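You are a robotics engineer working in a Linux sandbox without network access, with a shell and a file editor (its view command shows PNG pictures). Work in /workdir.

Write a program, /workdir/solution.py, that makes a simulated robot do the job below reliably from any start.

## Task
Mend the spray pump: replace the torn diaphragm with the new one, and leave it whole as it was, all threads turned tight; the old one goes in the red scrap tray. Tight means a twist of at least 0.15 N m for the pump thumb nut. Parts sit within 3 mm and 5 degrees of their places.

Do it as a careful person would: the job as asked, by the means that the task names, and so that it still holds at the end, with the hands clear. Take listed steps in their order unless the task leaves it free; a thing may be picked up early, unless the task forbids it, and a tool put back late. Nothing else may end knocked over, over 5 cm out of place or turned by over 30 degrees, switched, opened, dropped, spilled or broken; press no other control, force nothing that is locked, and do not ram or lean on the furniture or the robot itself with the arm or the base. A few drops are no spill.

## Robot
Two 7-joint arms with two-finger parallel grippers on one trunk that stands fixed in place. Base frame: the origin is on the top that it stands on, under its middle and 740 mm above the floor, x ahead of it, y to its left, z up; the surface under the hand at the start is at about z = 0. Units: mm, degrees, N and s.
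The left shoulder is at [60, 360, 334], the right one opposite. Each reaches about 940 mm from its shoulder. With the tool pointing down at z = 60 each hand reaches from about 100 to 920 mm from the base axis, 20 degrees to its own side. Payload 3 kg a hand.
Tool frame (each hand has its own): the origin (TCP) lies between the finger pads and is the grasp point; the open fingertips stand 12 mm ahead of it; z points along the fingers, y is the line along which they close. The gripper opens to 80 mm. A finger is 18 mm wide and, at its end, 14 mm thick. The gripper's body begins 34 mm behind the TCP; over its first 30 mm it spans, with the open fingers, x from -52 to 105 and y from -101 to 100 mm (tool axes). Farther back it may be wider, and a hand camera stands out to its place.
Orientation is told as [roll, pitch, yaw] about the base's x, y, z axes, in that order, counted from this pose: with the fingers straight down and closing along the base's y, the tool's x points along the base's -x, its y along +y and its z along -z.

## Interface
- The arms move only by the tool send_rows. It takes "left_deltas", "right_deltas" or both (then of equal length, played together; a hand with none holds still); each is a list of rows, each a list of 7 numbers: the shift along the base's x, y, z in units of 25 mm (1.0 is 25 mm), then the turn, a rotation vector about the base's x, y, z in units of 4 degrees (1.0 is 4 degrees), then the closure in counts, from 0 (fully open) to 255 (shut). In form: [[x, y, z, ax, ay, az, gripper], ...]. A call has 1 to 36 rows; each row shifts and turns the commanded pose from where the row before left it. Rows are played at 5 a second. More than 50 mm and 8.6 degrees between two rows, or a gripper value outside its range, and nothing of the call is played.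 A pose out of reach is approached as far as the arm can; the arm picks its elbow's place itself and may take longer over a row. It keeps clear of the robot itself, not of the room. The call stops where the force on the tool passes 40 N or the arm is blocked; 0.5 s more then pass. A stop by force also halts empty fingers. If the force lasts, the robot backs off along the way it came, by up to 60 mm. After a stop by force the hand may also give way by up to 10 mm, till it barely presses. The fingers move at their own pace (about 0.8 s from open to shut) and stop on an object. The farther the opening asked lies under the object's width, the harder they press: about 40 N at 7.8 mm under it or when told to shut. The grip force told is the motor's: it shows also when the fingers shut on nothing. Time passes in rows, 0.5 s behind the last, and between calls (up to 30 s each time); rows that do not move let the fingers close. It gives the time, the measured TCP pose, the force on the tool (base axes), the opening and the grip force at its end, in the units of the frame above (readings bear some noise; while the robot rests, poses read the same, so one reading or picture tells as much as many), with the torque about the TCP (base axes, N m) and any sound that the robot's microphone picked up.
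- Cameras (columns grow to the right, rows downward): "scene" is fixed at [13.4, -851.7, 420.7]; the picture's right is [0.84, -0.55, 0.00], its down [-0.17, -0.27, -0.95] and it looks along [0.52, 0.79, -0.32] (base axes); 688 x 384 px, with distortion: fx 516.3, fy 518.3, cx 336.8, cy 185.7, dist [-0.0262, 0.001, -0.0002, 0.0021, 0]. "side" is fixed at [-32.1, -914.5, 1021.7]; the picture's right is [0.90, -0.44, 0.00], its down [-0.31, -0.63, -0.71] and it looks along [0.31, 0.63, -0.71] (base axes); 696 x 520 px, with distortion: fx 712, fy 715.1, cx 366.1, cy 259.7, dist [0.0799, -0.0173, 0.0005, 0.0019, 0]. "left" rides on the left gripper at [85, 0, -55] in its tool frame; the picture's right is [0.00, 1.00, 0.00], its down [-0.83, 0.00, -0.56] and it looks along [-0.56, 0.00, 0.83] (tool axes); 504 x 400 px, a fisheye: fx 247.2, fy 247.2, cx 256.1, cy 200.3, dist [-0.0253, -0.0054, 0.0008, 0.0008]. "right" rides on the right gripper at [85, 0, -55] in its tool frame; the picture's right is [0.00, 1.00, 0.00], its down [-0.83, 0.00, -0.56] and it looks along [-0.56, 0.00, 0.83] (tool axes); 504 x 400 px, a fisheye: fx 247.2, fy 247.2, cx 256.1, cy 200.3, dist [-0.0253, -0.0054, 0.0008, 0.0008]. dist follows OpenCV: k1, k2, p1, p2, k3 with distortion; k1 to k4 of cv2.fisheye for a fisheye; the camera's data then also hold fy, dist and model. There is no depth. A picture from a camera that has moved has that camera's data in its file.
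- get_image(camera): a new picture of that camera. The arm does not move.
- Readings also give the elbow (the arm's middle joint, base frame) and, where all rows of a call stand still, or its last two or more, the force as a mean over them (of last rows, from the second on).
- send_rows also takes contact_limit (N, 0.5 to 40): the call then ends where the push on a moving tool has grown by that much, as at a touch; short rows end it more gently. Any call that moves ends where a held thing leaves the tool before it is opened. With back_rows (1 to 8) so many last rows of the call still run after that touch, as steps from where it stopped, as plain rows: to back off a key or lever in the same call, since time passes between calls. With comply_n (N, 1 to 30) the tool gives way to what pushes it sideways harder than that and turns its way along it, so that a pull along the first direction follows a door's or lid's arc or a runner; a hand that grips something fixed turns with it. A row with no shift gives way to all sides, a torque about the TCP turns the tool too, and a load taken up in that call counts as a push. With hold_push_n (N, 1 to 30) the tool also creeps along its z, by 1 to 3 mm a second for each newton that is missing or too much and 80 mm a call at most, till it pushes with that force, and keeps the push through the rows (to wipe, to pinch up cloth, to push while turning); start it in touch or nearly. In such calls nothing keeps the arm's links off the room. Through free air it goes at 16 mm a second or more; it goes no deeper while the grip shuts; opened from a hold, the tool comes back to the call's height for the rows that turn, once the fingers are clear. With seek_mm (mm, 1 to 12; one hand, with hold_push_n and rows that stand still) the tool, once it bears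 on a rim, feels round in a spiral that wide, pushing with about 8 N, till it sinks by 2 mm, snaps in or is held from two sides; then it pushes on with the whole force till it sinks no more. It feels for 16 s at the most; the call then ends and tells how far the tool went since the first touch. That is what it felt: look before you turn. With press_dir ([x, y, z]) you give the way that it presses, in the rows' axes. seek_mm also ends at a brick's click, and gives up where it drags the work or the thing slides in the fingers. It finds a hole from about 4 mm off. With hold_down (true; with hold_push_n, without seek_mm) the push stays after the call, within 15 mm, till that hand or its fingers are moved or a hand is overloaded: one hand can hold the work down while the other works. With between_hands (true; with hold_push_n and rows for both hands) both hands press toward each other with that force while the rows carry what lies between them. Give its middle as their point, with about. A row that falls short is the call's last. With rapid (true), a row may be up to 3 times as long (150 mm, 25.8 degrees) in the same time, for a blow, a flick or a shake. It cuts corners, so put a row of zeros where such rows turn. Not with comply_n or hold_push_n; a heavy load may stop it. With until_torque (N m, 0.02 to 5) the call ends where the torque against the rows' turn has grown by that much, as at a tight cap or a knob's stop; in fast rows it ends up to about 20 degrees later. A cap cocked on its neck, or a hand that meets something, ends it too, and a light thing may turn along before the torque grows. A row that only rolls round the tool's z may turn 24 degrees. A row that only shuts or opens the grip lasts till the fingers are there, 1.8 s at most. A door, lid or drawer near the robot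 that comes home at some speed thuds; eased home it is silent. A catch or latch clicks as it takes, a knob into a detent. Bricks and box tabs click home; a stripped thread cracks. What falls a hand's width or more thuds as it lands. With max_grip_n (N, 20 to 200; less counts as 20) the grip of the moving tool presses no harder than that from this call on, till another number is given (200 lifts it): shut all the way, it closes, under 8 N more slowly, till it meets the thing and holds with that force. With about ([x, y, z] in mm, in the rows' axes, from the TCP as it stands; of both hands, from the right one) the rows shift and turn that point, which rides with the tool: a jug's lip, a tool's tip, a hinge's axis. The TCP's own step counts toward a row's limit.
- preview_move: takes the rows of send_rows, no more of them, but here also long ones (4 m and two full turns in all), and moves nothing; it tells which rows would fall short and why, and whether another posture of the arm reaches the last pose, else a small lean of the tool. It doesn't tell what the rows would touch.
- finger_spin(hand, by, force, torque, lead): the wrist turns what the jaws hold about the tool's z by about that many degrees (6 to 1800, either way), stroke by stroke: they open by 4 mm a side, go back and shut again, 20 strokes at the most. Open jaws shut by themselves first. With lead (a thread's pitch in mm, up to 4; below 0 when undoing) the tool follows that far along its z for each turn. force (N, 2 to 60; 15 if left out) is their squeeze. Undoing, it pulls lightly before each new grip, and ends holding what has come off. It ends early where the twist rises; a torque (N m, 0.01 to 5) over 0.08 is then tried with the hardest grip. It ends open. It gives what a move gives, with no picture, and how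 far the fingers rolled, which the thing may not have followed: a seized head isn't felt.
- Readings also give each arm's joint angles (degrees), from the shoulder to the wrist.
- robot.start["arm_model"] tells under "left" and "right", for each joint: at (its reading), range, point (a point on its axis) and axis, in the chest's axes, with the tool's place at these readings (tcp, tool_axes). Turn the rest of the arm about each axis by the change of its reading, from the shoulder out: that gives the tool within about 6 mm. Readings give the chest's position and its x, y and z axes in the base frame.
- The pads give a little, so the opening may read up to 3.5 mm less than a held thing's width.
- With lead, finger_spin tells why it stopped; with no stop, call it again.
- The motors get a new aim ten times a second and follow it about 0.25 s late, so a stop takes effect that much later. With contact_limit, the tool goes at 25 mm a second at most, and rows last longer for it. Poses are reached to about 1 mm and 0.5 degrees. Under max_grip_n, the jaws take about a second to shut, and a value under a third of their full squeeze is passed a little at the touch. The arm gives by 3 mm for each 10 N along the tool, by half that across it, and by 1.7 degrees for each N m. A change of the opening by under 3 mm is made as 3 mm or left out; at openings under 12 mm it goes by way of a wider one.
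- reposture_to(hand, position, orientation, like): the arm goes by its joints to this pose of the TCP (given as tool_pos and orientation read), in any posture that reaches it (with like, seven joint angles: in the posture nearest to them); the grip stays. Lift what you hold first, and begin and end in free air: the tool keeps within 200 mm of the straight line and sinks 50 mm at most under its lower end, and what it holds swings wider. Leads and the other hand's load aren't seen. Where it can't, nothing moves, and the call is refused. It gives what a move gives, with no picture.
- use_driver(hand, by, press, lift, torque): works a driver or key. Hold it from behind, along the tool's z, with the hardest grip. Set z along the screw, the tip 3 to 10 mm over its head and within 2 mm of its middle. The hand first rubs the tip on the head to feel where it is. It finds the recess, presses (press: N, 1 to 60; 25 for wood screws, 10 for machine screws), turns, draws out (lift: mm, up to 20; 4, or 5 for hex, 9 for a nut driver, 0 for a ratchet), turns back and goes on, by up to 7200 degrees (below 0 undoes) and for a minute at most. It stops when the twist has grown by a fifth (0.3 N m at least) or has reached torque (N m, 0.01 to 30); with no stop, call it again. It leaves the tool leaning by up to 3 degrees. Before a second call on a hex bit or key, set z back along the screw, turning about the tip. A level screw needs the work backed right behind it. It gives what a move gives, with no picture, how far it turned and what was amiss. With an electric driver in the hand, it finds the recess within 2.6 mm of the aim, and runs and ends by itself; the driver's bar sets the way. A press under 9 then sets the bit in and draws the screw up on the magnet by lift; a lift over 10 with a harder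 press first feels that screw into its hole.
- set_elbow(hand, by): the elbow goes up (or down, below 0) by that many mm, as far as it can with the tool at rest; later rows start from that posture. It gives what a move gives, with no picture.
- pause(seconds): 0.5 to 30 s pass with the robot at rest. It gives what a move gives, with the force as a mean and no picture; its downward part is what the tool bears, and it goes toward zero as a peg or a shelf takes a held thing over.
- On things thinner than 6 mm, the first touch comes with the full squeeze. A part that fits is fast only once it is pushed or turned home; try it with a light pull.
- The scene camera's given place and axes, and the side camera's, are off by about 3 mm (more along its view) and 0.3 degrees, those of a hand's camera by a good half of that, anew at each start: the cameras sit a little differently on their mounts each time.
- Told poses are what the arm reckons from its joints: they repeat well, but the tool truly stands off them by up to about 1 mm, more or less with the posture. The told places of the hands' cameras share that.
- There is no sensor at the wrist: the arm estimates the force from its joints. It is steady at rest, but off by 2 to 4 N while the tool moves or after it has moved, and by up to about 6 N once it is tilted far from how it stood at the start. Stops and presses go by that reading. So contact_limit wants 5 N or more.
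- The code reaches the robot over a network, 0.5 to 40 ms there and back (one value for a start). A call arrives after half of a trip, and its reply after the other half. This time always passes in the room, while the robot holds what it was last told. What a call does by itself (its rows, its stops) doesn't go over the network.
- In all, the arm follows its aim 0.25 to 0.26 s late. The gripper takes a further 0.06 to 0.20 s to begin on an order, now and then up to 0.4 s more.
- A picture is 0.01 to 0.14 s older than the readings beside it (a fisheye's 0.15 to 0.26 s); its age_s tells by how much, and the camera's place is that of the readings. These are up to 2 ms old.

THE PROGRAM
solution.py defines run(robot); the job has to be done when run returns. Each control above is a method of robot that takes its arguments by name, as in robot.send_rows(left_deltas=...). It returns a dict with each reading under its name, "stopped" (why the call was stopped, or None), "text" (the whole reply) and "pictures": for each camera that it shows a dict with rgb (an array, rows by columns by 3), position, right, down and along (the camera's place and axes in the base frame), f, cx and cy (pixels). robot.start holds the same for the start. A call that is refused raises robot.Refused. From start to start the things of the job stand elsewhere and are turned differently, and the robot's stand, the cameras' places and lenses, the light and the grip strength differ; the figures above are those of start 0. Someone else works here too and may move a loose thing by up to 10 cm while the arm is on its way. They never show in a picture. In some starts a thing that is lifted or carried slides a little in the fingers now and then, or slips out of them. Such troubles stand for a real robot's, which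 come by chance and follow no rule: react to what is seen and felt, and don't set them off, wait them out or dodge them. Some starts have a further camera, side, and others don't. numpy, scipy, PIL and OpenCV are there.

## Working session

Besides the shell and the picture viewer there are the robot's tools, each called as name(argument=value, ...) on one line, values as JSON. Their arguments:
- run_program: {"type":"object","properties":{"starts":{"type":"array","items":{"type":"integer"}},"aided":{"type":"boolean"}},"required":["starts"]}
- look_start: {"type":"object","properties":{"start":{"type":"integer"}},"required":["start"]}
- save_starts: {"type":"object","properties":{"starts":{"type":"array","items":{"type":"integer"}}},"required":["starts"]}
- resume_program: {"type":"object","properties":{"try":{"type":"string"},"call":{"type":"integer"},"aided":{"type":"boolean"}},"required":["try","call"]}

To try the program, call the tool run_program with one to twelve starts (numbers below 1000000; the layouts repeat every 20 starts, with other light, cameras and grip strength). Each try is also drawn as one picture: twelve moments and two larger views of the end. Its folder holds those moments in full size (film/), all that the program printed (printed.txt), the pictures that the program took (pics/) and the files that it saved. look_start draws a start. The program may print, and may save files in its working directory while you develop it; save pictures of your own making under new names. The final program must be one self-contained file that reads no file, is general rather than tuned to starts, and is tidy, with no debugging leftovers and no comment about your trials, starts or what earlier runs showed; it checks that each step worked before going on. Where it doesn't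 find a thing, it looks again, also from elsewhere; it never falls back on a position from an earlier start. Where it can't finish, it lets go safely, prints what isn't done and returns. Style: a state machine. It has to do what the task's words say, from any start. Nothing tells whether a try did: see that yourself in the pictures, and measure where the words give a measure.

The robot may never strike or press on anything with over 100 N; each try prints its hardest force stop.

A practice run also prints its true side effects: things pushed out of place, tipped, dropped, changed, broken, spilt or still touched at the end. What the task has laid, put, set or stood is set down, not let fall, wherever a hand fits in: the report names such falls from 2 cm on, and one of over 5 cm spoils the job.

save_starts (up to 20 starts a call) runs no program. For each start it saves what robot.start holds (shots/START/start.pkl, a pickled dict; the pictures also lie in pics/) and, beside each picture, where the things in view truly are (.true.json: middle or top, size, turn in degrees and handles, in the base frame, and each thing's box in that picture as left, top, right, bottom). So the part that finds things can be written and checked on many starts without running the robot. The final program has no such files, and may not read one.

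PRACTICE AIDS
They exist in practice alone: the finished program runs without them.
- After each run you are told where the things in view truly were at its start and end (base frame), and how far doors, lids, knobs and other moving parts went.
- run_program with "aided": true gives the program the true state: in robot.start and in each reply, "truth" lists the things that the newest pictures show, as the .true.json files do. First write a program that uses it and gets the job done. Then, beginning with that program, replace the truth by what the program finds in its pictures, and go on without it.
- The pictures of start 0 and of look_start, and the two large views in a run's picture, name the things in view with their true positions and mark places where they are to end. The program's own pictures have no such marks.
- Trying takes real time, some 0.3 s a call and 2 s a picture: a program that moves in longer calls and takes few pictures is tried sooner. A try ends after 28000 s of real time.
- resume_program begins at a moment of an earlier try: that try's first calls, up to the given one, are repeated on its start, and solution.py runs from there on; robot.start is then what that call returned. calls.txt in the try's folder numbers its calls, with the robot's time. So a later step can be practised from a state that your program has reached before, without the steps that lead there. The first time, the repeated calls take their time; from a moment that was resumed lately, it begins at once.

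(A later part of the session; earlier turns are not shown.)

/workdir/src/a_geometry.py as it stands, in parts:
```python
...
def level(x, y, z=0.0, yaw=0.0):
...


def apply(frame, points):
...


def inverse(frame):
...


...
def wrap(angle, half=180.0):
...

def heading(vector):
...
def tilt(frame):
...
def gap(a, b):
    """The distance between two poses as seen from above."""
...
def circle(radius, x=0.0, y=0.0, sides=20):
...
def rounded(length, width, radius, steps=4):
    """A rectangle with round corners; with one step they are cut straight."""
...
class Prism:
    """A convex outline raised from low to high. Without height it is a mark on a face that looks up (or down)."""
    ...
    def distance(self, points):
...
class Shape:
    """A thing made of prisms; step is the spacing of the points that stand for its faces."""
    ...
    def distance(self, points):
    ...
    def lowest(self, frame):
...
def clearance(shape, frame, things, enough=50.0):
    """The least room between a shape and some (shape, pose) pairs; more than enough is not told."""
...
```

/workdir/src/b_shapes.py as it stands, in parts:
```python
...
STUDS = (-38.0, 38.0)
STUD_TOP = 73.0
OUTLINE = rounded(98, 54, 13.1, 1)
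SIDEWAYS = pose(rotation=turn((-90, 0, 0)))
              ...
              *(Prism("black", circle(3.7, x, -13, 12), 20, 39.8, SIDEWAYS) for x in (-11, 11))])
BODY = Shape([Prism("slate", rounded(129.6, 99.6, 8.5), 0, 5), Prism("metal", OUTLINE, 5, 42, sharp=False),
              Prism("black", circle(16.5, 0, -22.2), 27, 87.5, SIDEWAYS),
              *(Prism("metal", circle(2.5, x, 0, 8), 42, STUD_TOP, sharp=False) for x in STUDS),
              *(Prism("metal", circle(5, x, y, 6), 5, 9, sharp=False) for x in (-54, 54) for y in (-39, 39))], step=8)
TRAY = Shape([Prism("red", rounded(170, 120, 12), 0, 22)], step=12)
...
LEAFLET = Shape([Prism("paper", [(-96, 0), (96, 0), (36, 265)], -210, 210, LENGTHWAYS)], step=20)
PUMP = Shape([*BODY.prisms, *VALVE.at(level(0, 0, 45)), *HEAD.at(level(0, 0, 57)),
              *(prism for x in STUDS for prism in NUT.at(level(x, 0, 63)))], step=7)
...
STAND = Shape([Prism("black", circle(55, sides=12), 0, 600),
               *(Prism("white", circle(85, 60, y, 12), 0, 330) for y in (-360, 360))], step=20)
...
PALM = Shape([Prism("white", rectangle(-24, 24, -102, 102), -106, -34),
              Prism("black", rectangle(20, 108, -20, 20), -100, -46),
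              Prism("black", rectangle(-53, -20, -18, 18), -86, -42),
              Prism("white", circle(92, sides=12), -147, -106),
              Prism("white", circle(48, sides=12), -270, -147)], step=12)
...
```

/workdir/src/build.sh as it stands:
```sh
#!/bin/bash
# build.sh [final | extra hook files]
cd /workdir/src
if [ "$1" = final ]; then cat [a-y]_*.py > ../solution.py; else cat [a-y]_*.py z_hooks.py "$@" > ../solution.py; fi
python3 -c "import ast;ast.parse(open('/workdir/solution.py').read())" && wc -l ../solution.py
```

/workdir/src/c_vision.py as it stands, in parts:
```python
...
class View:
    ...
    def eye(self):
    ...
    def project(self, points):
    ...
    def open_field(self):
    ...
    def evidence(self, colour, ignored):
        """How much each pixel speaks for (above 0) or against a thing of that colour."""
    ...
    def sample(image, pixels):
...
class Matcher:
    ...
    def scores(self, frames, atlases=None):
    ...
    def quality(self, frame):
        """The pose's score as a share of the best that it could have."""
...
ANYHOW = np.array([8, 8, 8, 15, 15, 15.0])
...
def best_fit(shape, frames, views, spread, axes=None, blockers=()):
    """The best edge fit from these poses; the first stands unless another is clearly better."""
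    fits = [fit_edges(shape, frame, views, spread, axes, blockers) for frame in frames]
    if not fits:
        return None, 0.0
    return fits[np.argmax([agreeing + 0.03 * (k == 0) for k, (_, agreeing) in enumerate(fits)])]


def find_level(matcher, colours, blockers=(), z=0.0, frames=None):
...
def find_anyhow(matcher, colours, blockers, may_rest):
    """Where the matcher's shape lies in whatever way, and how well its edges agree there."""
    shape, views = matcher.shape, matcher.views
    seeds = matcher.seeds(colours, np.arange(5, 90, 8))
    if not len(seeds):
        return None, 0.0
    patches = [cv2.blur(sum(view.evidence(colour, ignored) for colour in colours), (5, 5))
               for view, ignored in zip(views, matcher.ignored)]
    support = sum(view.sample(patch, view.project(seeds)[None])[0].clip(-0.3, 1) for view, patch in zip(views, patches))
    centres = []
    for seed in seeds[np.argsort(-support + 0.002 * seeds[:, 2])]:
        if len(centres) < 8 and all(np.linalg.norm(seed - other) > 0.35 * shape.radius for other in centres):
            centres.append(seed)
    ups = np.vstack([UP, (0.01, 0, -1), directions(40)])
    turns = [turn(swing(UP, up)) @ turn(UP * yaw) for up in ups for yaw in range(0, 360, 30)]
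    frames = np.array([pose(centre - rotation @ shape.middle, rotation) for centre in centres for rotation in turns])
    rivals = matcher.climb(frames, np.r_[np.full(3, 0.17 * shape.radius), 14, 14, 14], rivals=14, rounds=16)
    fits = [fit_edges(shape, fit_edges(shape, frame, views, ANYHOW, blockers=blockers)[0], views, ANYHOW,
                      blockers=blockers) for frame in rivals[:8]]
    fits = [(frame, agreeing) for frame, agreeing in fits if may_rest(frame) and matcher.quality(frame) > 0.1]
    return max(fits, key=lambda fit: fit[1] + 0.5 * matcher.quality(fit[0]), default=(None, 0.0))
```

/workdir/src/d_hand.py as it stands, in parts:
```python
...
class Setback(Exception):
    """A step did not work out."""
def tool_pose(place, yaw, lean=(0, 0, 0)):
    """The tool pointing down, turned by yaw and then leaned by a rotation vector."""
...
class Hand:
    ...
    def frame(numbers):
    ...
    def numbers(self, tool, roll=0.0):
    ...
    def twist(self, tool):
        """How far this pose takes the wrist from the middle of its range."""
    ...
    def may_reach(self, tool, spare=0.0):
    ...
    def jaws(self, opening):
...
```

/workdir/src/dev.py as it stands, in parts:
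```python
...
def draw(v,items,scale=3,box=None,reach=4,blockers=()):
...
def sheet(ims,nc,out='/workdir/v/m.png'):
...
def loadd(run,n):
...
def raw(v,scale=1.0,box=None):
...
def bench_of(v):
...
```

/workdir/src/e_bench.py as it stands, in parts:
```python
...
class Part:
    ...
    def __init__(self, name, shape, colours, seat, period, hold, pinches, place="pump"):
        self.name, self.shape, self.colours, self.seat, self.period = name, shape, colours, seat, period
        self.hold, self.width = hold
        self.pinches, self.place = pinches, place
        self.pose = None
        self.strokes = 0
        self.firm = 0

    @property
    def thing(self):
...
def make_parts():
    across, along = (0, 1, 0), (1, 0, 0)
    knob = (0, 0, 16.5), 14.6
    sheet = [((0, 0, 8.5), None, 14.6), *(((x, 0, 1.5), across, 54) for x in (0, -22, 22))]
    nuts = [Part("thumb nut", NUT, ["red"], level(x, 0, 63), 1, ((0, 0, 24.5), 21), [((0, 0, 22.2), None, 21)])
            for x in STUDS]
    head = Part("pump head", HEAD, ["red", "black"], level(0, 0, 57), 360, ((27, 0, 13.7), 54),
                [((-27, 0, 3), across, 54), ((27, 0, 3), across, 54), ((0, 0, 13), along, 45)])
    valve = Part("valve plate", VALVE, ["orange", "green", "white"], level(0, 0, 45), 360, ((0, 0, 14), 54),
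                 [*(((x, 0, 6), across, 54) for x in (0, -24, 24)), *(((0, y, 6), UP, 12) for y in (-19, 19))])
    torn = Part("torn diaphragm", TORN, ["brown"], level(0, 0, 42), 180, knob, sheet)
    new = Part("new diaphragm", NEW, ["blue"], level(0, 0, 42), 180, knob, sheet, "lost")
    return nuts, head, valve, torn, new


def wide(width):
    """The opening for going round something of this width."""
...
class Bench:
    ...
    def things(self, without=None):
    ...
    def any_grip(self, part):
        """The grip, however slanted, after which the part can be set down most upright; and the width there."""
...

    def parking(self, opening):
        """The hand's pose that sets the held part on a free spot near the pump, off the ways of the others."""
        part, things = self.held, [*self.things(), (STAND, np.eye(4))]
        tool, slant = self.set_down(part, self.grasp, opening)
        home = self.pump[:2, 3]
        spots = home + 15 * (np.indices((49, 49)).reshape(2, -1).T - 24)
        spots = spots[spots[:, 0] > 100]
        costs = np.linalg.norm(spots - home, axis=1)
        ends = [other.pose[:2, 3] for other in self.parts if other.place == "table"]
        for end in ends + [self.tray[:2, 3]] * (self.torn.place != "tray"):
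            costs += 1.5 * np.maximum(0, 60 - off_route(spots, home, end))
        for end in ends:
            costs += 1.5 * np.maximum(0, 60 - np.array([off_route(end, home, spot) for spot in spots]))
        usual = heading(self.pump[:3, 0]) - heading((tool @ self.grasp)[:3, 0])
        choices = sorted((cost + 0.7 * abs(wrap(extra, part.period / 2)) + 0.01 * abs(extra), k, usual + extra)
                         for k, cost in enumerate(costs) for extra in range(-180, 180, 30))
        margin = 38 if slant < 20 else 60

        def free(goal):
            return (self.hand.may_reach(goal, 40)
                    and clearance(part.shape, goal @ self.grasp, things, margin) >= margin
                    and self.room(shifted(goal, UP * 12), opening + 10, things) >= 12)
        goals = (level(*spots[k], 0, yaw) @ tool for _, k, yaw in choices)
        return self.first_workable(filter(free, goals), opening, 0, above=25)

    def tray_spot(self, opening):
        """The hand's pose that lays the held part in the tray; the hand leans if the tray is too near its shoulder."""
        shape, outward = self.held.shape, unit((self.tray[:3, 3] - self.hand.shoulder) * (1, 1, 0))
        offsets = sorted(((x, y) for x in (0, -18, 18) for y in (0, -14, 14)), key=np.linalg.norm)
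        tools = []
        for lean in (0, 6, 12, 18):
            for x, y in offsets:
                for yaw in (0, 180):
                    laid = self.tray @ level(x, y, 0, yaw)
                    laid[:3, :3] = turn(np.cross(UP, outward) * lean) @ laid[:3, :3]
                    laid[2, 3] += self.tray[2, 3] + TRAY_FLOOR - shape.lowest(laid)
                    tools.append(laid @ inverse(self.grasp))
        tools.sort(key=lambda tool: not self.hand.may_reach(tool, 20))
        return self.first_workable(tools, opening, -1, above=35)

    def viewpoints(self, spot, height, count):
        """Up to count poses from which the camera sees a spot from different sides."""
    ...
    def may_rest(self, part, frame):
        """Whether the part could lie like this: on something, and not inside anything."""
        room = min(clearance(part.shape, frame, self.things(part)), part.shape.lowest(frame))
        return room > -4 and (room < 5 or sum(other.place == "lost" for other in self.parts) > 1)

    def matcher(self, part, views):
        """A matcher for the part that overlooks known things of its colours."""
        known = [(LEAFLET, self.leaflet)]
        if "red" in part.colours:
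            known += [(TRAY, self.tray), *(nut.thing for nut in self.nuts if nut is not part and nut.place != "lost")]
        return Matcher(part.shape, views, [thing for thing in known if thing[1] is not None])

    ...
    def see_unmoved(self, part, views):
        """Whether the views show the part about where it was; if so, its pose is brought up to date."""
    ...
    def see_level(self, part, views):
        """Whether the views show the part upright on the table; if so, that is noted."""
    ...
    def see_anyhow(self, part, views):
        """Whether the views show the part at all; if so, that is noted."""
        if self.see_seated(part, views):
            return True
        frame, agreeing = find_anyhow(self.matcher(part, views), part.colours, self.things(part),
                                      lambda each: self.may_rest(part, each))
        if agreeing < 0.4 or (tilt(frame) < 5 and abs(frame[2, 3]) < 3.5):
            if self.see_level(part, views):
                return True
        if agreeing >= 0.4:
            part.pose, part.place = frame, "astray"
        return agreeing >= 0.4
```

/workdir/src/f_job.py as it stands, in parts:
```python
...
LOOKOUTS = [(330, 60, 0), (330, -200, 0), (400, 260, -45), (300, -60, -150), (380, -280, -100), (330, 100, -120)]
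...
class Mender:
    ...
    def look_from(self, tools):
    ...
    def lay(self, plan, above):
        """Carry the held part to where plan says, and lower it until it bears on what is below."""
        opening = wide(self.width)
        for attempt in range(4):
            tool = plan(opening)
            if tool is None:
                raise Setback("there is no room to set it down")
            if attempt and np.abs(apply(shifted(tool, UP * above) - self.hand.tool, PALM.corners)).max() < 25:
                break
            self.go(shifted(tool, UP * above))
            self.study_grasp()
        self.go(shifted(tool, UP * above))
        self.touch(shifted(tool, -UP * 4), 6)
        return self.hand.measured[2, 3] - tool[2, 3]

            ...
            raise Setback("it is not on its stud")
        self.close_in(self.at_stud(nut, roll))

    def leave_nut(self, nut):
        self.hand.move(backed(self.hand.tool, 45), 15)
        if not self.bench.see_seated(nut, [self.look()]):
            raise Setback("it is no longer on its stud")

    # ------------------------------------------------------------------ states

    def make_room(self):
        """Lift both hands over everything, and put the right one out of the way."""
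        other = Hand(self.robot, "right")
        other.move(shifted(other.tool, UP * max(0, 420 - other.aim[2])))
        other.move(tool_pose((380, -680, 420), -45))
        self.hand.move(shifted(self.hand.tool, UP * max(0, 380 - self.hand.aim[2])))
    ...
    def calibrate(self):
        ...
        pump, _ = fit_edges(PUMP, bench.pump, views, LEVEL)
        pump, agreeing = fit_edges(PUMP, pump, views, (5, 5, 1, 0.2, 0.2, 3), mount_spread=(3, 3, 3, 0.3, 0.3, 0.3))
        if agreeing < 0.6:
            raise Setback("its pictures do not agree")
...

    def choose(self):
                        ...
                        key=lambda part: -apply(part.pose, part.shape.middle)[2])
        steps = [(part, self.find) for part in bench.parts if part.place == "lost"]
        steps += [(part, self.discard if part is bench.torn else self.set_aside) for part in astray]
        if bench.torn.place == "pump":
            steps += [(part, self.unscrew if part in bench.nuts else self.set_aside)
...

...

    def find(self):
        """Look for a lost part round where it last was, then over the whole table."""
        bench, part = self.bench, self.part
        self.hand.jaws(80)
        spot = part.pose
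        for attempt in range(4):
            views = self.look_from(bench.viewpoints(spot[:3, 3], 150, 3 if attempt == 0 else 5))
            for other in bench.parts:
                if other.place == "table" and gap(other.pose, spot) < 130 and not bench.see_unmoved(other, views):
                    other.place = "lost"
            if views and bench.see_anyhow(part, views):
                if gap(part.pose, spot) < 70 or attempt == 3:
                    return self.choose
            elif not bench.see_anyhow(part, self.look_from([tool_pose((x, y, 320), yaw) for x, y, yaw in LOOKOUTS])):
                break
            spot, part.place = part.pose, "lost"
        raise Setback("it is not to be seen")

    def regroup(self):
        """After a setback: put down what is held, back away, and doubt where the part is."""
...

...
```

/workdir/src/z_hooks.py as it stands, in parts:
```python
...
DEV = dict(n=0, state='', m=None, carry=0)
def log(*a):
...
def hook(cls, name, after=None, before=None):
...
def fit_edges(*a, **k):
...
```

```bash
cd /workdir/src; cat > /tmp/p1.py <<'EOF'
import re
def sub(f,a,b,n=1):
    s=open(f).read(); assert s.count(a)>=1,(f,a); assert n!=1 or s.count(a)==1,(f,a,s.count(a)); open(f,'w').write(s.replace(a,b))
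EOF
cat > /tmp/e1.py <<'EOF'
exec(open('/tmp/p1.py').read())
# shapes
sub('b_shapes.py','''BODY = Shape([Prism("slate", rounded(129.6, 99.6, 8.5), 0, 5), Prism("metal", OUTLINE, 5, 42, sharp=False),
              Prism("black", circle(16.5, 0, -22.2), 27, 87.5, SIDEWAYS),
              *(Prism("metal", circle(2.5, x, 0, 8), 42, STUD_TOP, sharp=False) for x in STUDS),
''','''BLOCK = Shape([Prism("slate", rounded(129.6, 99.6, 8.5), 0, 5), Prism("metal", OUTLINE, 5, 42, sharp=False),
               Prism("black", circle(16.5, 0, -22.2), 27, 87.5, SIDEWAYS)], step=8)
BODY = Shape([*BLOCK.prisms, *(Prism("metal", circle(2.5, x, 0, 8), 42, STUD_TOP, sharp=False) for x in STUDS),
''')
# bench
sub('e_bench.py','((27, 0, 13.7), 54)','((27, 0, 14.2), 54)')
sub('e_bench.py','level(0, 0, 45), 360, ((0, 0, 14), 54)','level(0, 0, 45), 360, ((0, 0, 14.5), 54)')
sub('e_bench.py','''        self.firm = 0
''','''        self.firm = 0
        self.sought = False
''')
sub('e_bench.py','''    def parking(self, opening):
        """The hand's pose that sets the held part on a free spot near the pump, off the ways of the others."""
''','''    def parking(self, opening, chosen=None):
        """The hand's pose that sets the held part on a free spot near the pump, off the ways of the others;
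        near the pose that was chosen before, if any."""
''')
sub('e_bench.py','''        usual = heading(self.pump[:3, 0]) - heading((tool @ self.grasp)[:3, 0])
        choices = sorted((cost + 0.7 * abs(wrap(extra, part.period / 2)) + 0.01 * abs(extra), k, usual + extra)
                         for k, cost in enumerate(costs) for extra in range(-180, 180, 30))
        margin = 38 if slant < 20 else 60
''','''        for shape, frame in things:
            if shape in (LEAFLET, STAND):
                costs += np.maximum(0, 150 - shape.distance(apply(inverse(frame), np.c_[spots, np.full(len(spots), 20)])))
        margin = 38 if slant < 20 else 60
        if chosen is not None:
            costs, margin = 3 * np.linalg.norm(spots - (chosen @ self.grasp)[:2, 3], axis=1), margin - 8
        usual = heading(self.pump[:3, 0]) - heading((tool @ self.grasp)[:3, 0])
        turns = {usual + extra: 0.7 * abs(wrap(extra, part.period / 2))
                 + 0.1 * self.hand.twist(level(*home, 0, usual + extra) @ tool) for extra in range(-180, 180, 30)}
        choices = sorted((cost + effort, k, yaw) for k, cost in enumerate(costs) for yaw, effort in turns.items())
''')
sub('e_bench.py','''    def tray_spot(self, opening):
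''','''    def tray_spot(self, opening, chosen=None):
''')
sub('e_bench.py','''        tools.sort(key=lambda tool: not self.hand.may_reach(tool, 20))
''','''        if chosen is None:
            tools.sort(key=lambda tool: not self.hand.may_reach(tool, 20))
        else:
            tools.sort(key=lambda tool: np.abs(apply(tool - chosen, PALM.corners)).max())
''')
sub('e_bench.py','''        room = min(clearance(part.shape, frame, self.things(part)), part.shape.lowest(frame))
        return room > -4 and (room < 5 or sum(other.place == "lost" for other in self.parts) > 1)
''','''        solid = [(BLOCK, self.pump), (LEAFLET, self.leaflet), (STAND, np.eye(4))]
        height = part.shape.lowest(frame)
        room = clearance(part.shape, frame, [thing for thing in solid if thing[1] is not None])
        borne = (min(height, clearance(part.shape, frame, self.things(part))) < 5
                 or height < 30 and sum(other.place == "lost" for other in self.parts) > 1)
        return min(height, room) > -4 and borne
''')
sub('e_bench.py','''        known = [(LEAFLET, self.leaflet)]
''','''        known = [(LEAFLET, self.leaflet), (STAND, np.eye(4))]
''')
sub('e_bench.py','''        if agreeing < 0.4 or (tilt(frame) < 5 and abs(frame[2, 3]) < 3.5):
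            if self.see_level(part, views):
                return True
        if agreeing >= 0.4:
            part.pose, part.place = frame, "astray"
        return agreeing >= 0.4
''','''        seen = agreeing > 0.5
        if (not seen or tilt(frame) < 5 and abs(frame[2, 3]) < 3.5) and self.see_level(part, views):
            return True
        if seen:
            part.pose, part.place = frame, "astray"
        return seen
''')
# job
sub('f_job.py','''        opening = wide(self.width)
        for attempt in range(4):
            tool = plan(opening)
''','''        tool = None
        for attempt in range(4):
            tool = plan(wide(self.width), tool)
''')
sub('f_job.py','''        pump, agreeing = fit_edges(PUMP, pump, views, (5, 5, 1, 0.2, 0.2, 3), mount_spread=(3, 3, 3, 0.3, 0.3, 0.3))
''','''        pump, agreeing = fit_edges(PUMP, level(*pump[:2, 3], 0, heading(pump[:3, 0])), views, (5, 5, 0.01, 0.2, 0.2, 3),
                                   mount_spread=(3, 3, 4, 0.3, 0.3, 0.3))
''')
sub('f_job.py','''        steps = [(part, self.find) for part in bench.parts if part.place == "lost"]
        steps += [(part, self.discard if part is bench.torn else self.set_aside) for part in astray]
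''','''        lost = [part for part in bench.parts if part.place == "lost"]
        steps = [(part, self.find) for part in lost if not part.sought]
        steps += [(part, self.discard if part is bench.torn else self.set_aside) for part in astray]
        steps += [(part, self.find) for part in lost[self.setbacks % max(len(lost), 1):]]
''')
s=open('f_job.py').read()
a=s.index('    def find(self):');b=s.index('    def regroup(self):')
s=s[:a]+'''    def find(self):
        """Look for a lost part round where it last was, then over the whole table."""
        bench, part = self.bench, self.part
        self.hand.jaws(80)
        last, part.sought = part.pose, True
        found = self.search_round(last, 3)
        if not found or gap(part.pose, last) > 70:
            lookouts = (tool_pose((x, y, 320), yaw) for x, y, yaw in LOOKOUTS)
            found = (found or bench.see_anyhow(part, self.look_from(lookouts))) and self.search_round(part.pose, 5)
        if not found:
            part.pose = last
            raise Setback("it is not to be seen")
        part.sought = False
        return self.choose

'''+s[b:]
s=s.replace('''    # ------------------------------------------------------------------ states
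''','''    def search_round(self, spot, count):
        """Look round a spot for the part, and at the parts there that it may have hit. Gives whether it is seen."""
        bench, part = self.bench, self.part
        part.place = "lost"
        views = self.look_from(bench.viewpoints(spot[:3, 3], (150, 130, 180)[self.setbacks % 3], count))
        if not views:
            return False
        for other in bench.parts:
            if other.place == "table" and gap(other.pose, spot) < 130 and not bench.see_unmoved(other, views):
                other.place = "lost"
        return bench.see_anyhow(part, views)

    # ------------------------------------------------------------------ states
''')
open('f_job.py','w').write(s)
EOF
python3 /tmp/e1.py; cat > t6.py <<'EOF'
import sys,time
from dev import *
run=sys.argv[1];k=int(sys.argv[2]);vs=[loadd(run,int(n)) for n in sys.argv[3:]]
b=bench_of(vs[-1]);p=b.parts[k];p.place='lost'
t=time.time();m=b.matcher(p,vs);fr,ag=find_anyhow(m,p.colours,b.things(p),lambda e:b.may_rest(p,e))
print(p.name,'ag',ag,'t',time.time()-t,None if fr is None else (m.quality(fr),apply(fr,p.shape.middle),heading(fr[:3,0]),tilt(fr)))
if fr is not None:
    sheet([draw(v,[(p.shape,fr)],3,blockers=b.things(p)) for v in vs],3)
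    p.pose,p.place=fr,'astray';t=time.time();tool,w=b.any_grip(p);print(None if tool is None else b.hand.numbers(tool),w,time.time()-t)
EOF
python3 t6.py 015_start1 3 24 25 26;python3 t6.py 015_start1 3 42 43 44; python3 t6.py 015_start1 3 57 58 59 60 61 62;python3 t6.py 015_start1 3 24 25 26
```

```text
valve plate ag 0.24745762711864408 t 1.5255725383758545 (np.float64(0.4015314972864226), array([  54.26, -201.52,   24.78]), np.float64(-64.53275873087976), np.float64(133.65045077322816))
None None 0.005718708038330078
valve plate ag 0.21611721611721613 t 1.4203548431396484 (np.float64(0.20779087819979108), array([  59.25, -175.77,   29.35]), np.float64(-86.32716242976213), np.float64(122.22360570914967))
[  46.   -177.4    50.47    6.96  -31.82    0.    -85.54] 12 0.18109726905822754
valve plate ag 0.46153846153846156 t 2.662935256958008 (np.float64(0.6859636352112489), array([-18.43, 295.76,  37.33]), np.float64(144.61320149998224), np.float64(98.2230118288233))
None None 0.020920276641845703
valve plate ag 0.24745762711864408 t 1.3885056972503662 (np.float64(0.4015314972864226), array([  54.26, -201.52,   24.78]), np.float64(-64.53275873087976), np.float64(133.65045077322816))
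None None 0.005357265472412109
```

View /workdir/v/m.png

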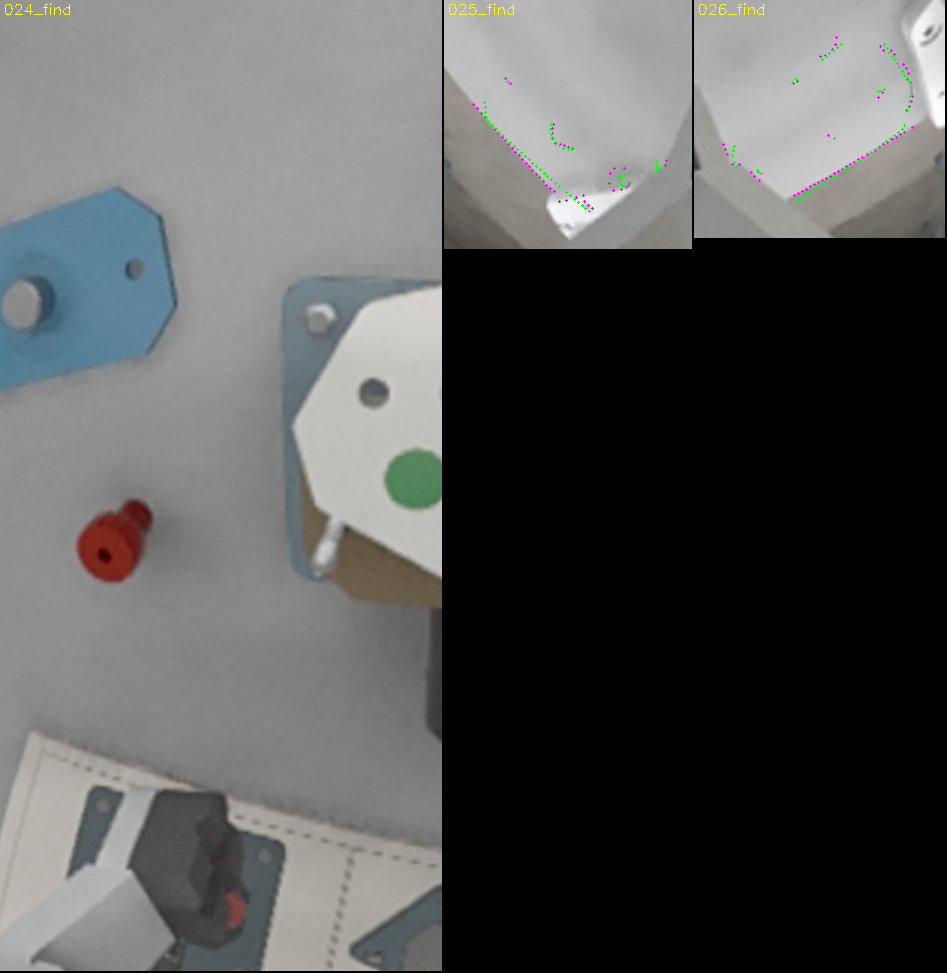

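```bash
cd /workdir/src; cat > t7.py <<'EOF'
import sys,time
from dev import *
vs=[loadd('015_start1',n) for n in (24,25,26)]
b=bench_of(vs[-1]);p=b.valve;p.place='lost'
m=b.matcher(p,vs)
T=level(312,-95,53-2.2,-119)
fr,ag=fit_edges(p.shape,T,vs,ANYHOW,blockers=b.things(p));print(fr[:3,3],tilt(fr),ag,m.quality(fr),m.scores(fr[None]),b.may_rest(p,fr))
seeds=m.seeds(p.colours,np.arange(5,90,8))
patches=[cv2.blur(sum(v.evidence(c,i) for c in p.colours),(5,5)) for v,i in zip(vs,m.ignored)]
sup=sum(v.sample(pa,v.project(seeds)[None])[0].clip(-0.3,1) for v,pa in zip(vs,patches))
o=np.argsort(-sup)[:12];print(np.c_[seeds[o],sup[o]])
ims=[]
for v,i in zip(vs,m.ignored):
    im=raw(v,0.85);ims.append(im)
for v,i in zip(vs,m.ignored):
    c=v.colours;im=np.dstack([c['white'],np.maximum(c['green'],c['white']),np.maximum(c['orange'],c['white'])])*255*v.open_field[...,None];im[i]=im[i]*0.4+(80,0,0);ims.append(cv2.resize(im.astype(np.uint8),None,fx=.85,fy=.85))
sheet(ims,3)
EOF
python3 t7.py
```

```text
[312.43 -95.63  51.6 ] 8.44402931908174 0.9796511627906976 0.6015263020824748 [13364.33] True
[[  55.74 -262.76   37.     -0.3 ]
 [  72.39 -257.29   45.     -0.3 ]
 [  89.03 -251.82   53.     -0.3 ]
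 [ 149.32 -189.63   69.     -0.3 ]
 [ 122.32 -240.88   69.     -0.3 ]
 [ 138.97 -235.41   77.     -0.3 ]
 [ 155.61 -229.94   85.     -0.3 ]
 [ 105.68 -246.35   61.     -0.3 ]
 [  22.45 -273.7    21.     -0.3 ]
 [ 164.35 -187.22   77.     -0.3 ]
 [ 179.38 -184.81   85.     -0.3 ]
 [  39.1  -268.23   29.     -0.3 ]]
```

View /workdir/v/m.png

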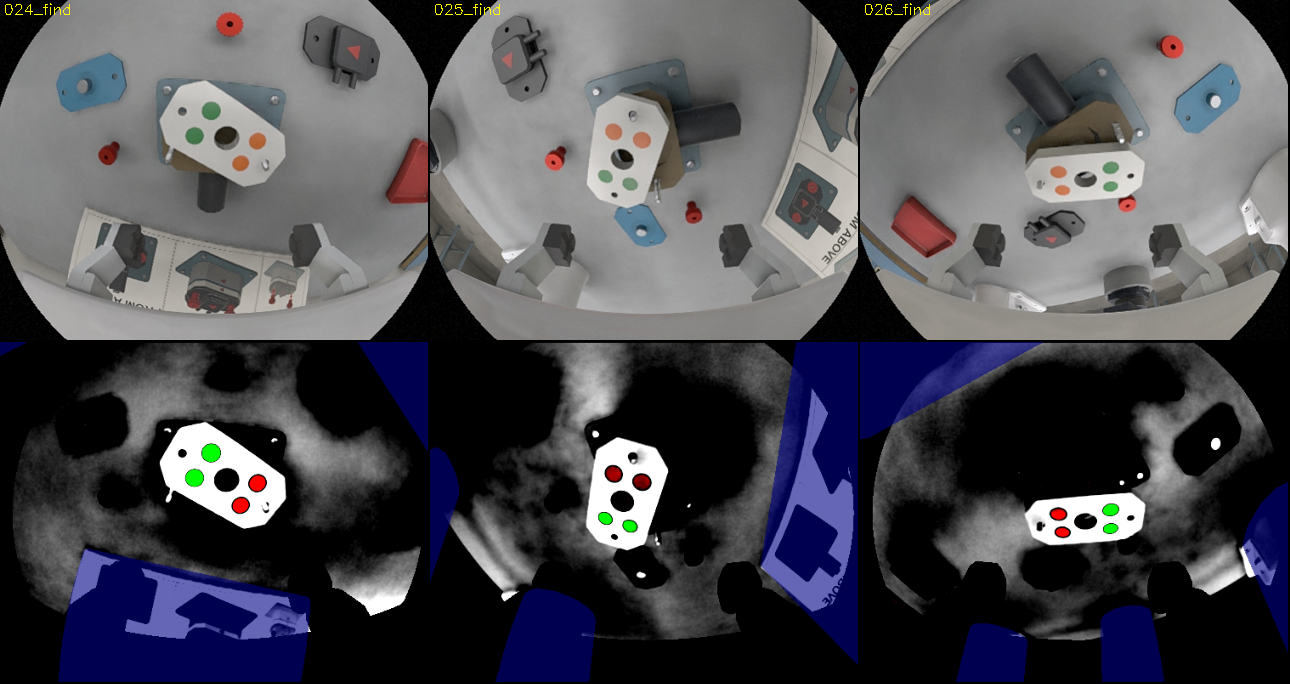

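```bash
cd /workdir/src; cat > /tmp/e2.py <<'EOF'
exec(open('/tmp/p1.py').read())
sub('c_vision.py','''    patches = [cv2.blur(sum(view.evidence(colour, ignored) for colour in colours), (5, 5))
               for view, ignored in zip(views, matcher.ignored)]
    support = sum(view.sample(patch, view.project(seeds)[None])[0].clip(-0.3, 1) for view, patch in zip(views, patches))
''','''    support = np.zeros(len(seeds))
    for view, ignored in zip(views, matcher.ignored):
        size = max(3, round(0.5 * shape.radius * view.lens["f"] / view.eye[2]))
        patch = cv2.blur(np.max([view.evidence(colour, ignored) for colour in colours], 0), (size, size))
        support += view.sample(patch, view.project(seeds)[None])[0]
''')
EOF
python3 /tmp/e2.py; python3 t6.py 015_start1 3 42 43 44; python3 t6.py 015_start1 3 57 58 59 60 61 62;python3 t6.py 015_start1 3 24 25 26;  for k in 0 1 2 5; do python3 t6.py 015_start1 $k 24 25 26;python3 t6.py 015_start1 $k 57 58 59 60 61 62; done
```

```text
valve plate ag 0.9793388429752066 t 1.4566850662231445 (np.float64(0.6478176159997239), array([311.64, -95.18,  57.34]), np.float64(61.21834266611045), np.float64(171.79977499831506))
[ 323.95  -72.14   59.37  -42.66   16.07    0.   -122.16] 54 0.5158059597015381
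valve plate ag 0.8641975308641975 t 2.9750940799713135 (np.float64(0.6948657892863461), array([311.71, -95.23,  58.01]), np.float64(61.43164601835838), np.float64(171.8802936575002))
[ 323.94  -72.15   60.26  -42.66   16.03    0.   -121.99] 54 0.48967647552490234
valve plate ag 0.9710743801652892 t 1.4557280540466309 (np.float64(0.6382337658630414), array([311.68, -95.2 ,  57.56]), np.float64(61.23400138306047), np.float64(171.6679504265974))
[ 323.98  -72.15   59.62  -42.71   15.97    0.   -122.21] 54 0.5050742626190186
thumb nut ag 0.8373015873015873 t 1.1109824180603027 (np.float64(0.8462610946790504), array([ 224.52, -100.31,   11.72]), np.float64(-91.60958467853254), np.float64(1.9429770755517641))
[ 224.82 -100.18   23.41    0.46    0.86   -0.   -118.43] 21 0.4434797763824463
thumb nut ag 0.9342629482071713 t 2.210254192352295 (np.float64(0.8457646653546534), array([ 224.72, -100.59,   11.22]), np.float64(165.6287640093897), np.float64(2.8612713490204187))
[ 225.01 -100.24   22.91    0.25    0.7    -0.   -109.83] 21 0.4414207935333252
thumb nut ag 0.9320754716981132 t 1.1673669815063477 (np.float64(0.9009600124459153), array([ 360.53, -219.95,   11.92]), np.float64(-5.289847030378144), np.float64(0.39687499175099983))
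[ 360.46 -219.91   23.62   -0.11   -0.37    0.   -107.06] 21 0.4340693950653076
thumb nut ag 0.91796875 t 2.148839235305786 (np.float64(0.7875762063723595), array([ 360.63, -220.68,   11.64]), np.float64(127.66051147976272), np.float64(1.0841639862259143))
[ 360.53 -220.51   23.34   -0.28   -0.71    0.   -111.37] 21 0.42070508003234863
pump head ag 0.9705882352941176 t 1.6325135231018066 (np.float64(0.7368960262150425), array([224.87,  21.99,   8.82]), np.float64(-89.6394807255131), np.float64(0.8111159601408513))
[ 218.43   22.03   20.24   -0.4    -0.      0.   -179.64] 45 0.06053590774536133
pump head ag 0.9526627218934911 t 3.132563352584839 (np.float64(0.5744068372924054), array([225.13,  22.42,   8.6 ]), np.float64(-89.57871611887597), np.float64(0.6005017001335184))
[ 218.7    22.38   20.04   -0.05   -0.      0.   -179.58] 45 0.05858469009399414
new diaphragm ag 0.9431072210065645 t 1.406435489654541 (np.float64(0.8880785514592141), array([ 283.04, -248.24,    5.09]), np.float64(-80.3561166391333), np.float64(0.5681737156452427))
[ 283.01 -248.24   18.09   -0.07   -0.13    0.   -117.9 ] 14.6 0.1642768383026123
new diaphragm ag 0.8751369112814896 t 2.6152613162994385 (np.float64(0.8248382127159354), array([ 283.16, -248.59,    5.11]), np.float64(99.40152181916517), np.float64(0.5387084253134936))
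[ 283.1  -248.58   18.11   -0.1    -0.25    0.   -112.92] 14.6 0.16382646560668945
```

```bash
cd /workdir/src; cat > /tmp/e3.py <<'EOF'
exec(open('/tmp/p1.py').read())
sub('c_vision.py','''    return max(fits, key=lambda fit: fit[1] + 0.5 * matcher.quality(fit[0]), default=(None, 0.0))
''','''    if not fits:
        return None, 0.0
    scores = matcher.scores(np.array([frame for frame, _ in fits]))
    return fits[np.argmax(scores / scores.max() + [agreeing for _, agreeing in fits])]
''')
EOF
python3 /tmp/e3.py; python3 t6.py 015_start1 3 42 43 44; python3 t6.py 015_start1 3 57 58 59 60 61 62;python3 t6.py 015_start1 3 24 25 26
cat >> z_hooks.py <<'EOF'
def truths(m, name=None):
    tr = m.hand.reading.get('truth') or []
    return [(t['name'][-9:], t.get('centre'), t.get('yaw'), t.get('tilt')) for t in tr if name is None or name in t['name']]
def _nuts(r, h, **k):
    log('  grip', h.reading['left_grip_force'], 'nuts', [t['yaw'] for t in (h.robot.get_image(camera='left').get('truth') or []) if 'nut' in t['name']])
hook(Hand, 'spin', _nuts)
hook(Mender, 'shut_on', lambda r, m, p, w: DEV.get('g') or log('  grip force', m.hand.reading['left_grip_force']) or DEV.update(g=1))
EOF
./build.sh
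```

```text
valve plate ag 0.9772727272727273 t 1.4882564544677734 (np.float64(0.6484282544227276), array([311.63, -95.19,  57.34]), np.float64(-118.78966502479753), np.float64(171.79521413349872))
[ 323.94  -72.15   59.37  -42.66   16.07    0.   -122.17] 54 0.511329174041748
valve plate ag 0.8641975308641975 t 2.926476001739502 (np.float64(0.6948657892863461), array([311.71, -95.23,  58.01]), np.float64(61.43164601835838), np.float64(171.8802936575002))
[ 323.94  -72.15   60.26  -42.66   16.03    0.   -121.99] 54 0.4987921714782715
valve plate ag 0.9710743801652892 t 1.4995956420898438 (np.float64(0.6376808460008788), array([311.67, -95.2 ,  57.56]), np.float64(-118.76921631481173), np.float64(171.67298538394056))
[ 323.98  -72.16   59.62  -42.71   15.98    0.   -122.21] 54 0.491671085357666
1665 ../solution.py
```

run_program(starts=[1,2,3,4,6,8], aided=true)

```text
start 1: the program crashed; ended at 103 s after 75 calls; force stops 0; side effects: dp nut0 is still touched; picture: runs/020_start1/film.png
truly, at the start (base frame, mm): new diaphragm middle [283.0, -249.0, 7.0], turned -80.0 degrees; valve plate middle [330.0, -100.0, 51.0], turned -90.0 degrees; pump head middle [337.0, -100.0, 67.0], turned -90.0 degrees; pump thumb nut middle [330.0, -62.0, 76.0], turned -90.0 degrees; pump thumb nut middle [330.0, -138.0, 76.0], turned -90.0 degrees; torn diaphragm middle [330.0, -100.0, 48.0], turned -90.0 degrees; red scrap tray top [350.0, 280.0, 4.0], turned -90.0 degrees; pump leaflet middle [615.0, -119.0, 133.0], turned -103.0 degrees; scrap tray middle [350.0, 280.0, 11.0], turned -90.0 degrees
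truly, at the end (base frame, mm): new diaphragm middle [283.0, -249.0, 7.0], turned -80.0 degrees; valve plate middle [330.0, -100.0, 51.0], turned -90.0 degrees; pump head middle [336.0, -100.0, 67.0], turned -90.0 degrees; pump thumb nut middle [329.0, -62.0, 96.0], turned -80.0 degrees; pump thumb nut middle [330.0, -138.0, 76.0], turned -90.0 degrees; torn diaphragm middle [330.0, -100.0, 49.0], turned -90.0 degrees; red scrap tray top [350.0, 280.0, 4.0], turned -90.0 degrees; pump leaflet middle [615.0, -119.0, 133.0], turned -103.0 degrees; scrap tray middle [350.0, 280.0, 11.0], turned -90.0 degrees
Traceback (most recent call last):
  File "solution.py", line 1598, in run
    Mender(robot).run()
    ~~~~~~~~~~~~~~~~~^^
  File "solution.py", line 1148, in run
    state = state()
  File "solution.py", line 1615, in g
    r = f(self, *a, **k)
  File "solution.py", line 1429, in unscrew
    self.park()
    ~~~~~~~~~^^
  File "solution.py", line 1277, in park
    self.lay(bench.parking, 20)
    ~~~~~~~~^^^^^^^^^^^^^^^^^^^
  File "solution.py", line 1263, in lay
    tool = plan(wide(self.width), tool)
  File "solution.py", line 1616, in g
    if after: after(r, self, *a, **k)
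              ~~~~~^^^^^^^^^^^^^^^^^^
TypeError: <lambda>() takes 3 positional arguments but 4 were given

start 2: the program crashed; ended at 115 s after 82 calls; force stops 0; side effects: dp nut0 is still touched; picture: runs/020_start2/film.png
truly, at the start (base frame, mm): new diaphragm middle [213.0, -217.0, 7.0], turned 85.0 degrees; valve plate middle [330.0, 0.0, 51.0], turned -90.0 degrees; pump head middle [337.0, 0.0, 67.0], turned -90.0 degrees; pump thumb nut middle [330.0, 38.0, 76.0], turned -90.0 degrees; pump thumb nut middle [330.0, -38.0, 76.0], turned -90.0 degrees; torn diaphragm middle [330.0, 0.0, 48.0], turned -90.0 degrees; red scrap tray top [350.0, 380.0, 4.0], turned -90.0 degrees; pump leaflet middle [697.0, 55.0, 133.0], turned -86.0 degrees; scrap tray middle [350.0, 380.0, 11.0], turned -90.0 degrees
truly, at the end (base frame, mm): new diaphragm middle [213.0, -217.0, 7.0], turned 85.0 degrees; valve plate middle [330.0, 0.0, 51.0], turned -90.0 degrees; pump head middle [336.0, 0.0, 67.0], turned -90.0 degrees; pump thumb nut middle [330.0, 38.0, 96.0], turned 93.0 degrees; pump thumb nut middle [330.0, -38.0, 76.0], turned -90.0 degrees; torn diaphragm middle [330.0, 0.0, 49.0], turned -90.0 degrees; red scrap tray top [350.0, 380.0, 4.0], turned -90.0 degrees; scrap tray middle [350.0, 380.0, 11.0], turned -90.0 degrees; pump leaflet middle [697.0, 55.0, 133.0], turned -86.0 degrees
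Traceback (most recent call last):
  File "solution.py", line 1598, in run
    Mender(robot).run()
    ~~~~~~~~~~~~~~~~~^^
  File "solution.py", line 1148, in run
    state = state()
  File "solution.py", line 1615, in g
    r = f(self, *a, **k)
  File "solution.py", line 1429, in unscrew
    self.park()
    ~~~~~~~~~^^
  File "solution.py", line 1277, in park
    self.lay(bench.parking, 20)
    ~~~~~~~~^^^^^^^^^^^^^^^^^^^
  File "solution.py", line 1263, in lay
    tool = plan(wide(self.width), tool)
  File "solution.py", line 1616, in g
    if after: after(r, self, *a, **k)
              ~~~~~^^^^^^^^^^^^^^^^^^
TypeError: <lambda>() takes 3 positional arguments but 4 were given

start 3: the program crashed; ended at 115 s after 87 calls; force stops 0; side effects: dp nut0 is still touched; picture: runs/020_start3/film.png
truly, at the start (base frame, mm): new diaphragm middle [250.0, -388.0, 7.0], turned 64.0 degrees; valve plate middle [230.0, -150.0, 51.0], turned -90.0 degrees; pump head middle [237.0, -150.0, 67.0], turned -90.0 degrees; pump thumb nut middle [230.0, -112.0, 76.0], turned -90.0 degrees; pump thumb nut middle [230.0, -188.0, 76.0], turned -90.0 degrees; torn diaphragm middle [230.0, -150.0, 48.0], turned -90.0 degrees; red scrap tray top [250.0, 230.0, 4.0], turned -90.0 degrees; pump leaflet middle [477.0, -38.0, 133.0], turned -95.0 degrees
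truly, at the end (base frame, mm): new diaphragm middle [250.0, -388.0, 7.0], turned 64.0 degrees; valve plate middle [230.0, -150.0, 51.0], turned -90.0 degrees; pump head middle [236.0, -150.0, 67.0], turned -90.0 degrees; pump thumb nut middle [230.0, -112.0, 96.0], turned 147.0 degrees; pump thumb nut middle [230.0, -188.0, 76.0], turned -90.0 degrees; torn diaphragm middle [230.0, -150.0, 49.0], turned -90.0 degrees; red scrap tray top [250.0, 230.0, 4.0], turned -90.0 degrees; pump leaflet middle [477.0, -38.0, 133.0], turned -95.0 degrees; scrap tray middle [250.0, 230.0, 11.0], turned -90.0 degrees
Traceback (most recent call last):
  File "solution.py", line 1598, in run
    Mender(robot).run()
    ~~~~~~~~~~~~~~~~~^^
  File "solution.py", line 1148, in run
    state = state()
  File "solution.py", line 1615, in g
    r = f(self, *a, **k)
  File "solution.py", line 1429, in unscrew
    self.park()
    ~~~~~~~~~^^
  File "solution.py", line 1277, in park
    self.lay(bench.parking, 20)
    ~~~~~~~~^^^^^^^^^^^^^^^^^^^
  File "solution.py", line 1263, in lay
    tool = plan(wide(self.width), tool)
  File "solution.py", line 1616, in g
    if after: after(r, self, *a, **k)
              ~~~~~^^^^^^^^^^^^^^^^^^
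TypeError: <lambda>() takes 3 positional arguments but 4 were given

start 4: the program crashed; ended at 115 s after 82 calls; force stops 0; side effects: dp nut0 is still touched; picture: runs/020_start4/film.png
truly, at the start (base frame, mm): new diaphragm middle [317.0, -338.0, 7.0], turned 128.0 degrees; valve plate middle [280.0, -150.0, 51.0], turned -90.0 degrees; pump head middle [286.0, -150.0, 67.0], turned -90.0 degrees; pump thumb nut middle [280.0, -112.0, 76.0], turned -90.0 degrees; pump thumb nut middle [280.0, -188.0, 76.0], turned -90.0 degrees; torn diaphragm middle [280.0, -150.0, 48.0], turned -90.0 degrees; red scrap tray top [300.0, 230.0, 4.0], turned -90.0 degrees; pump leaflet middle [535.0, -223.0, 133.0], turned -88.0 degrees
truly, at the end (base frame, mm): new diaphragm middle [317.0, -338.0, 7.0], turned 128.0 degrees; valve plate middle [280.0, -150.0, 51.0], turned -90.0 degrees; pump head middle [286.0, -150.0, 67.0], turned -90.0 degrees; pump thumb nut middle [280.0, -112.0, 96.0], turned 47.0 degrees; pump thumb nut middle [280.0, -188.0, 76.0], turned -90.0 degrees; torn diaphragm middle [280.0, -150.0, 49.0], turned -90.0 degrees; red scrap tray top [300.0, 230.0, 4.0], turned -90.0 degrees; pump leaflet middle [535.0, -223.0, 133.0], turned -88.0 degrees; scrap tray middle [300.0, 230.0, 11.0], turned -90.0 degrees
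Traceback (most recent call last):
  File "solution.py", line 1598, in run
    Mender(robot).run()
    ~~~~~~~~~~~~~~~~~^^
  File "solution.py", line 1148, in run
    state = state()
  File "solution.py", line 1615, in g
    r = f(self, *a, **k)
  File "solution.py", line 1429, in unscrew
    self.park()
    ~~~~~~~~~^^
  File "solution.py", line 1277, in park
    self.lay(bench.parking, 20)
    ~~~~~~~~^^^^^^^^^^^^^^^^^^^
  File "solution.py", line 1263, in lay
    tool = plan(wide(self.width), tool)
  File "solution.py", line 1616, in g
    if after: after(r, self, *a, **k)
              ~~~~~^^^^^^^^^^^^^^^^^^
TypeError: <lambda>() takes 3 positional arguments but 4 were given

start 6: the program crashed; ended at 112 s after 82 calls; force stops 0; side effects: dp nut0 is still touched; picture: runs/020_start6/film.png
truly, at the start (base frame, mm): new diaphragm middle [282.0, -297.0, 7.0], turned 52.0 degrees; valve plate middle [330.0, -100.0, 51.0], turned -90.0 degrees; pump head middle [337.0, -100.0, 67.0], turned -90.0 degrees; pump thumb nut middle [330.0, -62.0, 76.0], turned -90.0 degrees; pump thumb nut middle [330.0, -138.0, 76.0], turned -90.0 degrees; torn diaphragm middle [330.0, -100.0, 48.0], turned -90.0 degrees; red scrap tray top [350.0, 280.0, 4.0], turned -90.0 degrees; pump leaflet middle [569.0, -177.0, 133.0], turned -100.0 degrees; scrap tray middle [350.0, 280.0, 11.0], turned -90.0 degrees
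truly, at the end (base frame, mm): new diaphragm middle [282.0, -297.0, 7.0], turned 52.0 degrees; valve plate middle [330.0, -100.0, 51.0], turned -90.0 degrees; pump head middle [336.0, -100.0, 67.0], turned -90.0 degrees; pump thumb nut middle [330.0, -62.0, 96.0], turned 144.0 degrees; pump thumb nut middle [330.0, -138.0, 76.0], turned -90.0 degrees; torn diaphragm middle [330.0, -100.0, 49.0], turned -90.0 degrees; red scrap tray top [350.0, 280.0, 4.0], turned -90.0 degrees; pump leaflet middle [569.0, -177.0, 133.0], turned -100.0 degrees; scrap tray middle [350.0, 280.0, 11.0], turned -90.0 degrees
Traceback (most recent call last):
  File "solution.py", line 1598, in run
    Mender(robot).run()
    ~~~~~~~~~~~~~~~~~^^
  File "solution.py", line 1148, in run
    state = state()
  File "solution.py", line 1615, in g
    r = f(self, *a, **k)
  File "solution.py", line 1429, in unscrew
    self.park()
    ~~~~~~~~~^^
  File "solution.py", line 1277, in park
    self.lay(bench.parking, 20)
    ~~~~~~~~^^^^^^^^^^^^^^^^^^^
  File "solution.py", line 1263, in lay
    tool = plan(wide(self.width), tool)
  File "solution.py", line 1616, in g
    if after: after(r, self, *a, **k)
              ~~~~~^^^^^^^^^^^^^^^^^^
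TypeError: <lambda>() takes 3 positional arguments but 4 were given

start 8: the program crashed; ended at 113 s after 85 calls; force stops 0; side effects: dp nut0 is still touched; picture: runs/020_start8/film.png
truly, at the start (base frame, mm): new diaphragm middle [246.0, -440.0, 7.0], turned -169.0 degrees; valve plate middle [330.0, -200.0, 51.0], turned -90.0 degrees; pump head middle [337.0, -200.0, 67.0], turned -90.0 degrees; pump thumb nut middle [330.0, -162.0, 76.0], turned -90.0 degrees; pump thumb nut middle [330.0, -238.0, 76.0], turned -90.0 degrees; torn diaphragm middle [330.0, -200.0, 48.0], turned -90.0 degrees; red scrap tray top [350.0, 180.0, 4.0], turned -90.0 degrees; pump leaflet middle [545.0, -218.0, 133.0], turned -98.0 degrees; scrap tray middle [350.0, 180.0, 11.0], turned -90.0 degrees
truly, at the end (base frame, mm): new diaphragm middle [246.0, -440.0, 7.0], turned -169.0 degrees; valve plate middle [330.0, -200.0, 51.0], turned -90.0 degrees; pump head middle [336.0, -200.0, 67.0], turned -90.0 degrees; pump thumb nut middle [330.0, -162.0, 96.0], turned 154.0 degrees; pump thumb nut middle [330.0, -238.0, 76.0], turned -90.0 degrees; torn diaphragm middle [330.0, -200.0, 49.0], turned -90.0 degrees; red scrap tray top [350.0, 180.0, 4.0], turned -90.0 degrees; pump leaflet middle [545.0, -218.0, 133.0], turned -98.0 degrees; scrap tray middle [350.0, 180.0, 11.0], turned -90.0 degrees
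Traceback (most recent call last):
  File "solution.py", line 1598, in run
    Mender(robot).run()
    ~~~~~~~~~~~~~~~~~^^
  File "solution.py", line 1148, in run
    state = state()
  File "solution.py", line 1615, in g
    r = f(self, *a, **k)
  File "solution.py", line 1429, in unscrew
    self.park()
    ~~~~~~~~~^^
  File "solution.py", line 1277, in park
    self.lay(bench.parking, 20)
    ~~~~~~~~^^^^^^^^^^^^^^^^^^^
  File "solution.py", line 1263, in lay
    tool = plan(wide(self.width), tool)
  File "solution.py", line 1616, in g
    if after: after(r, self, *a, **k)
              ~~~~~^^^^^^^^^^^^^^^^^^
TypeError: <lambda>() takes 3 positional arguments but 4 were given
```

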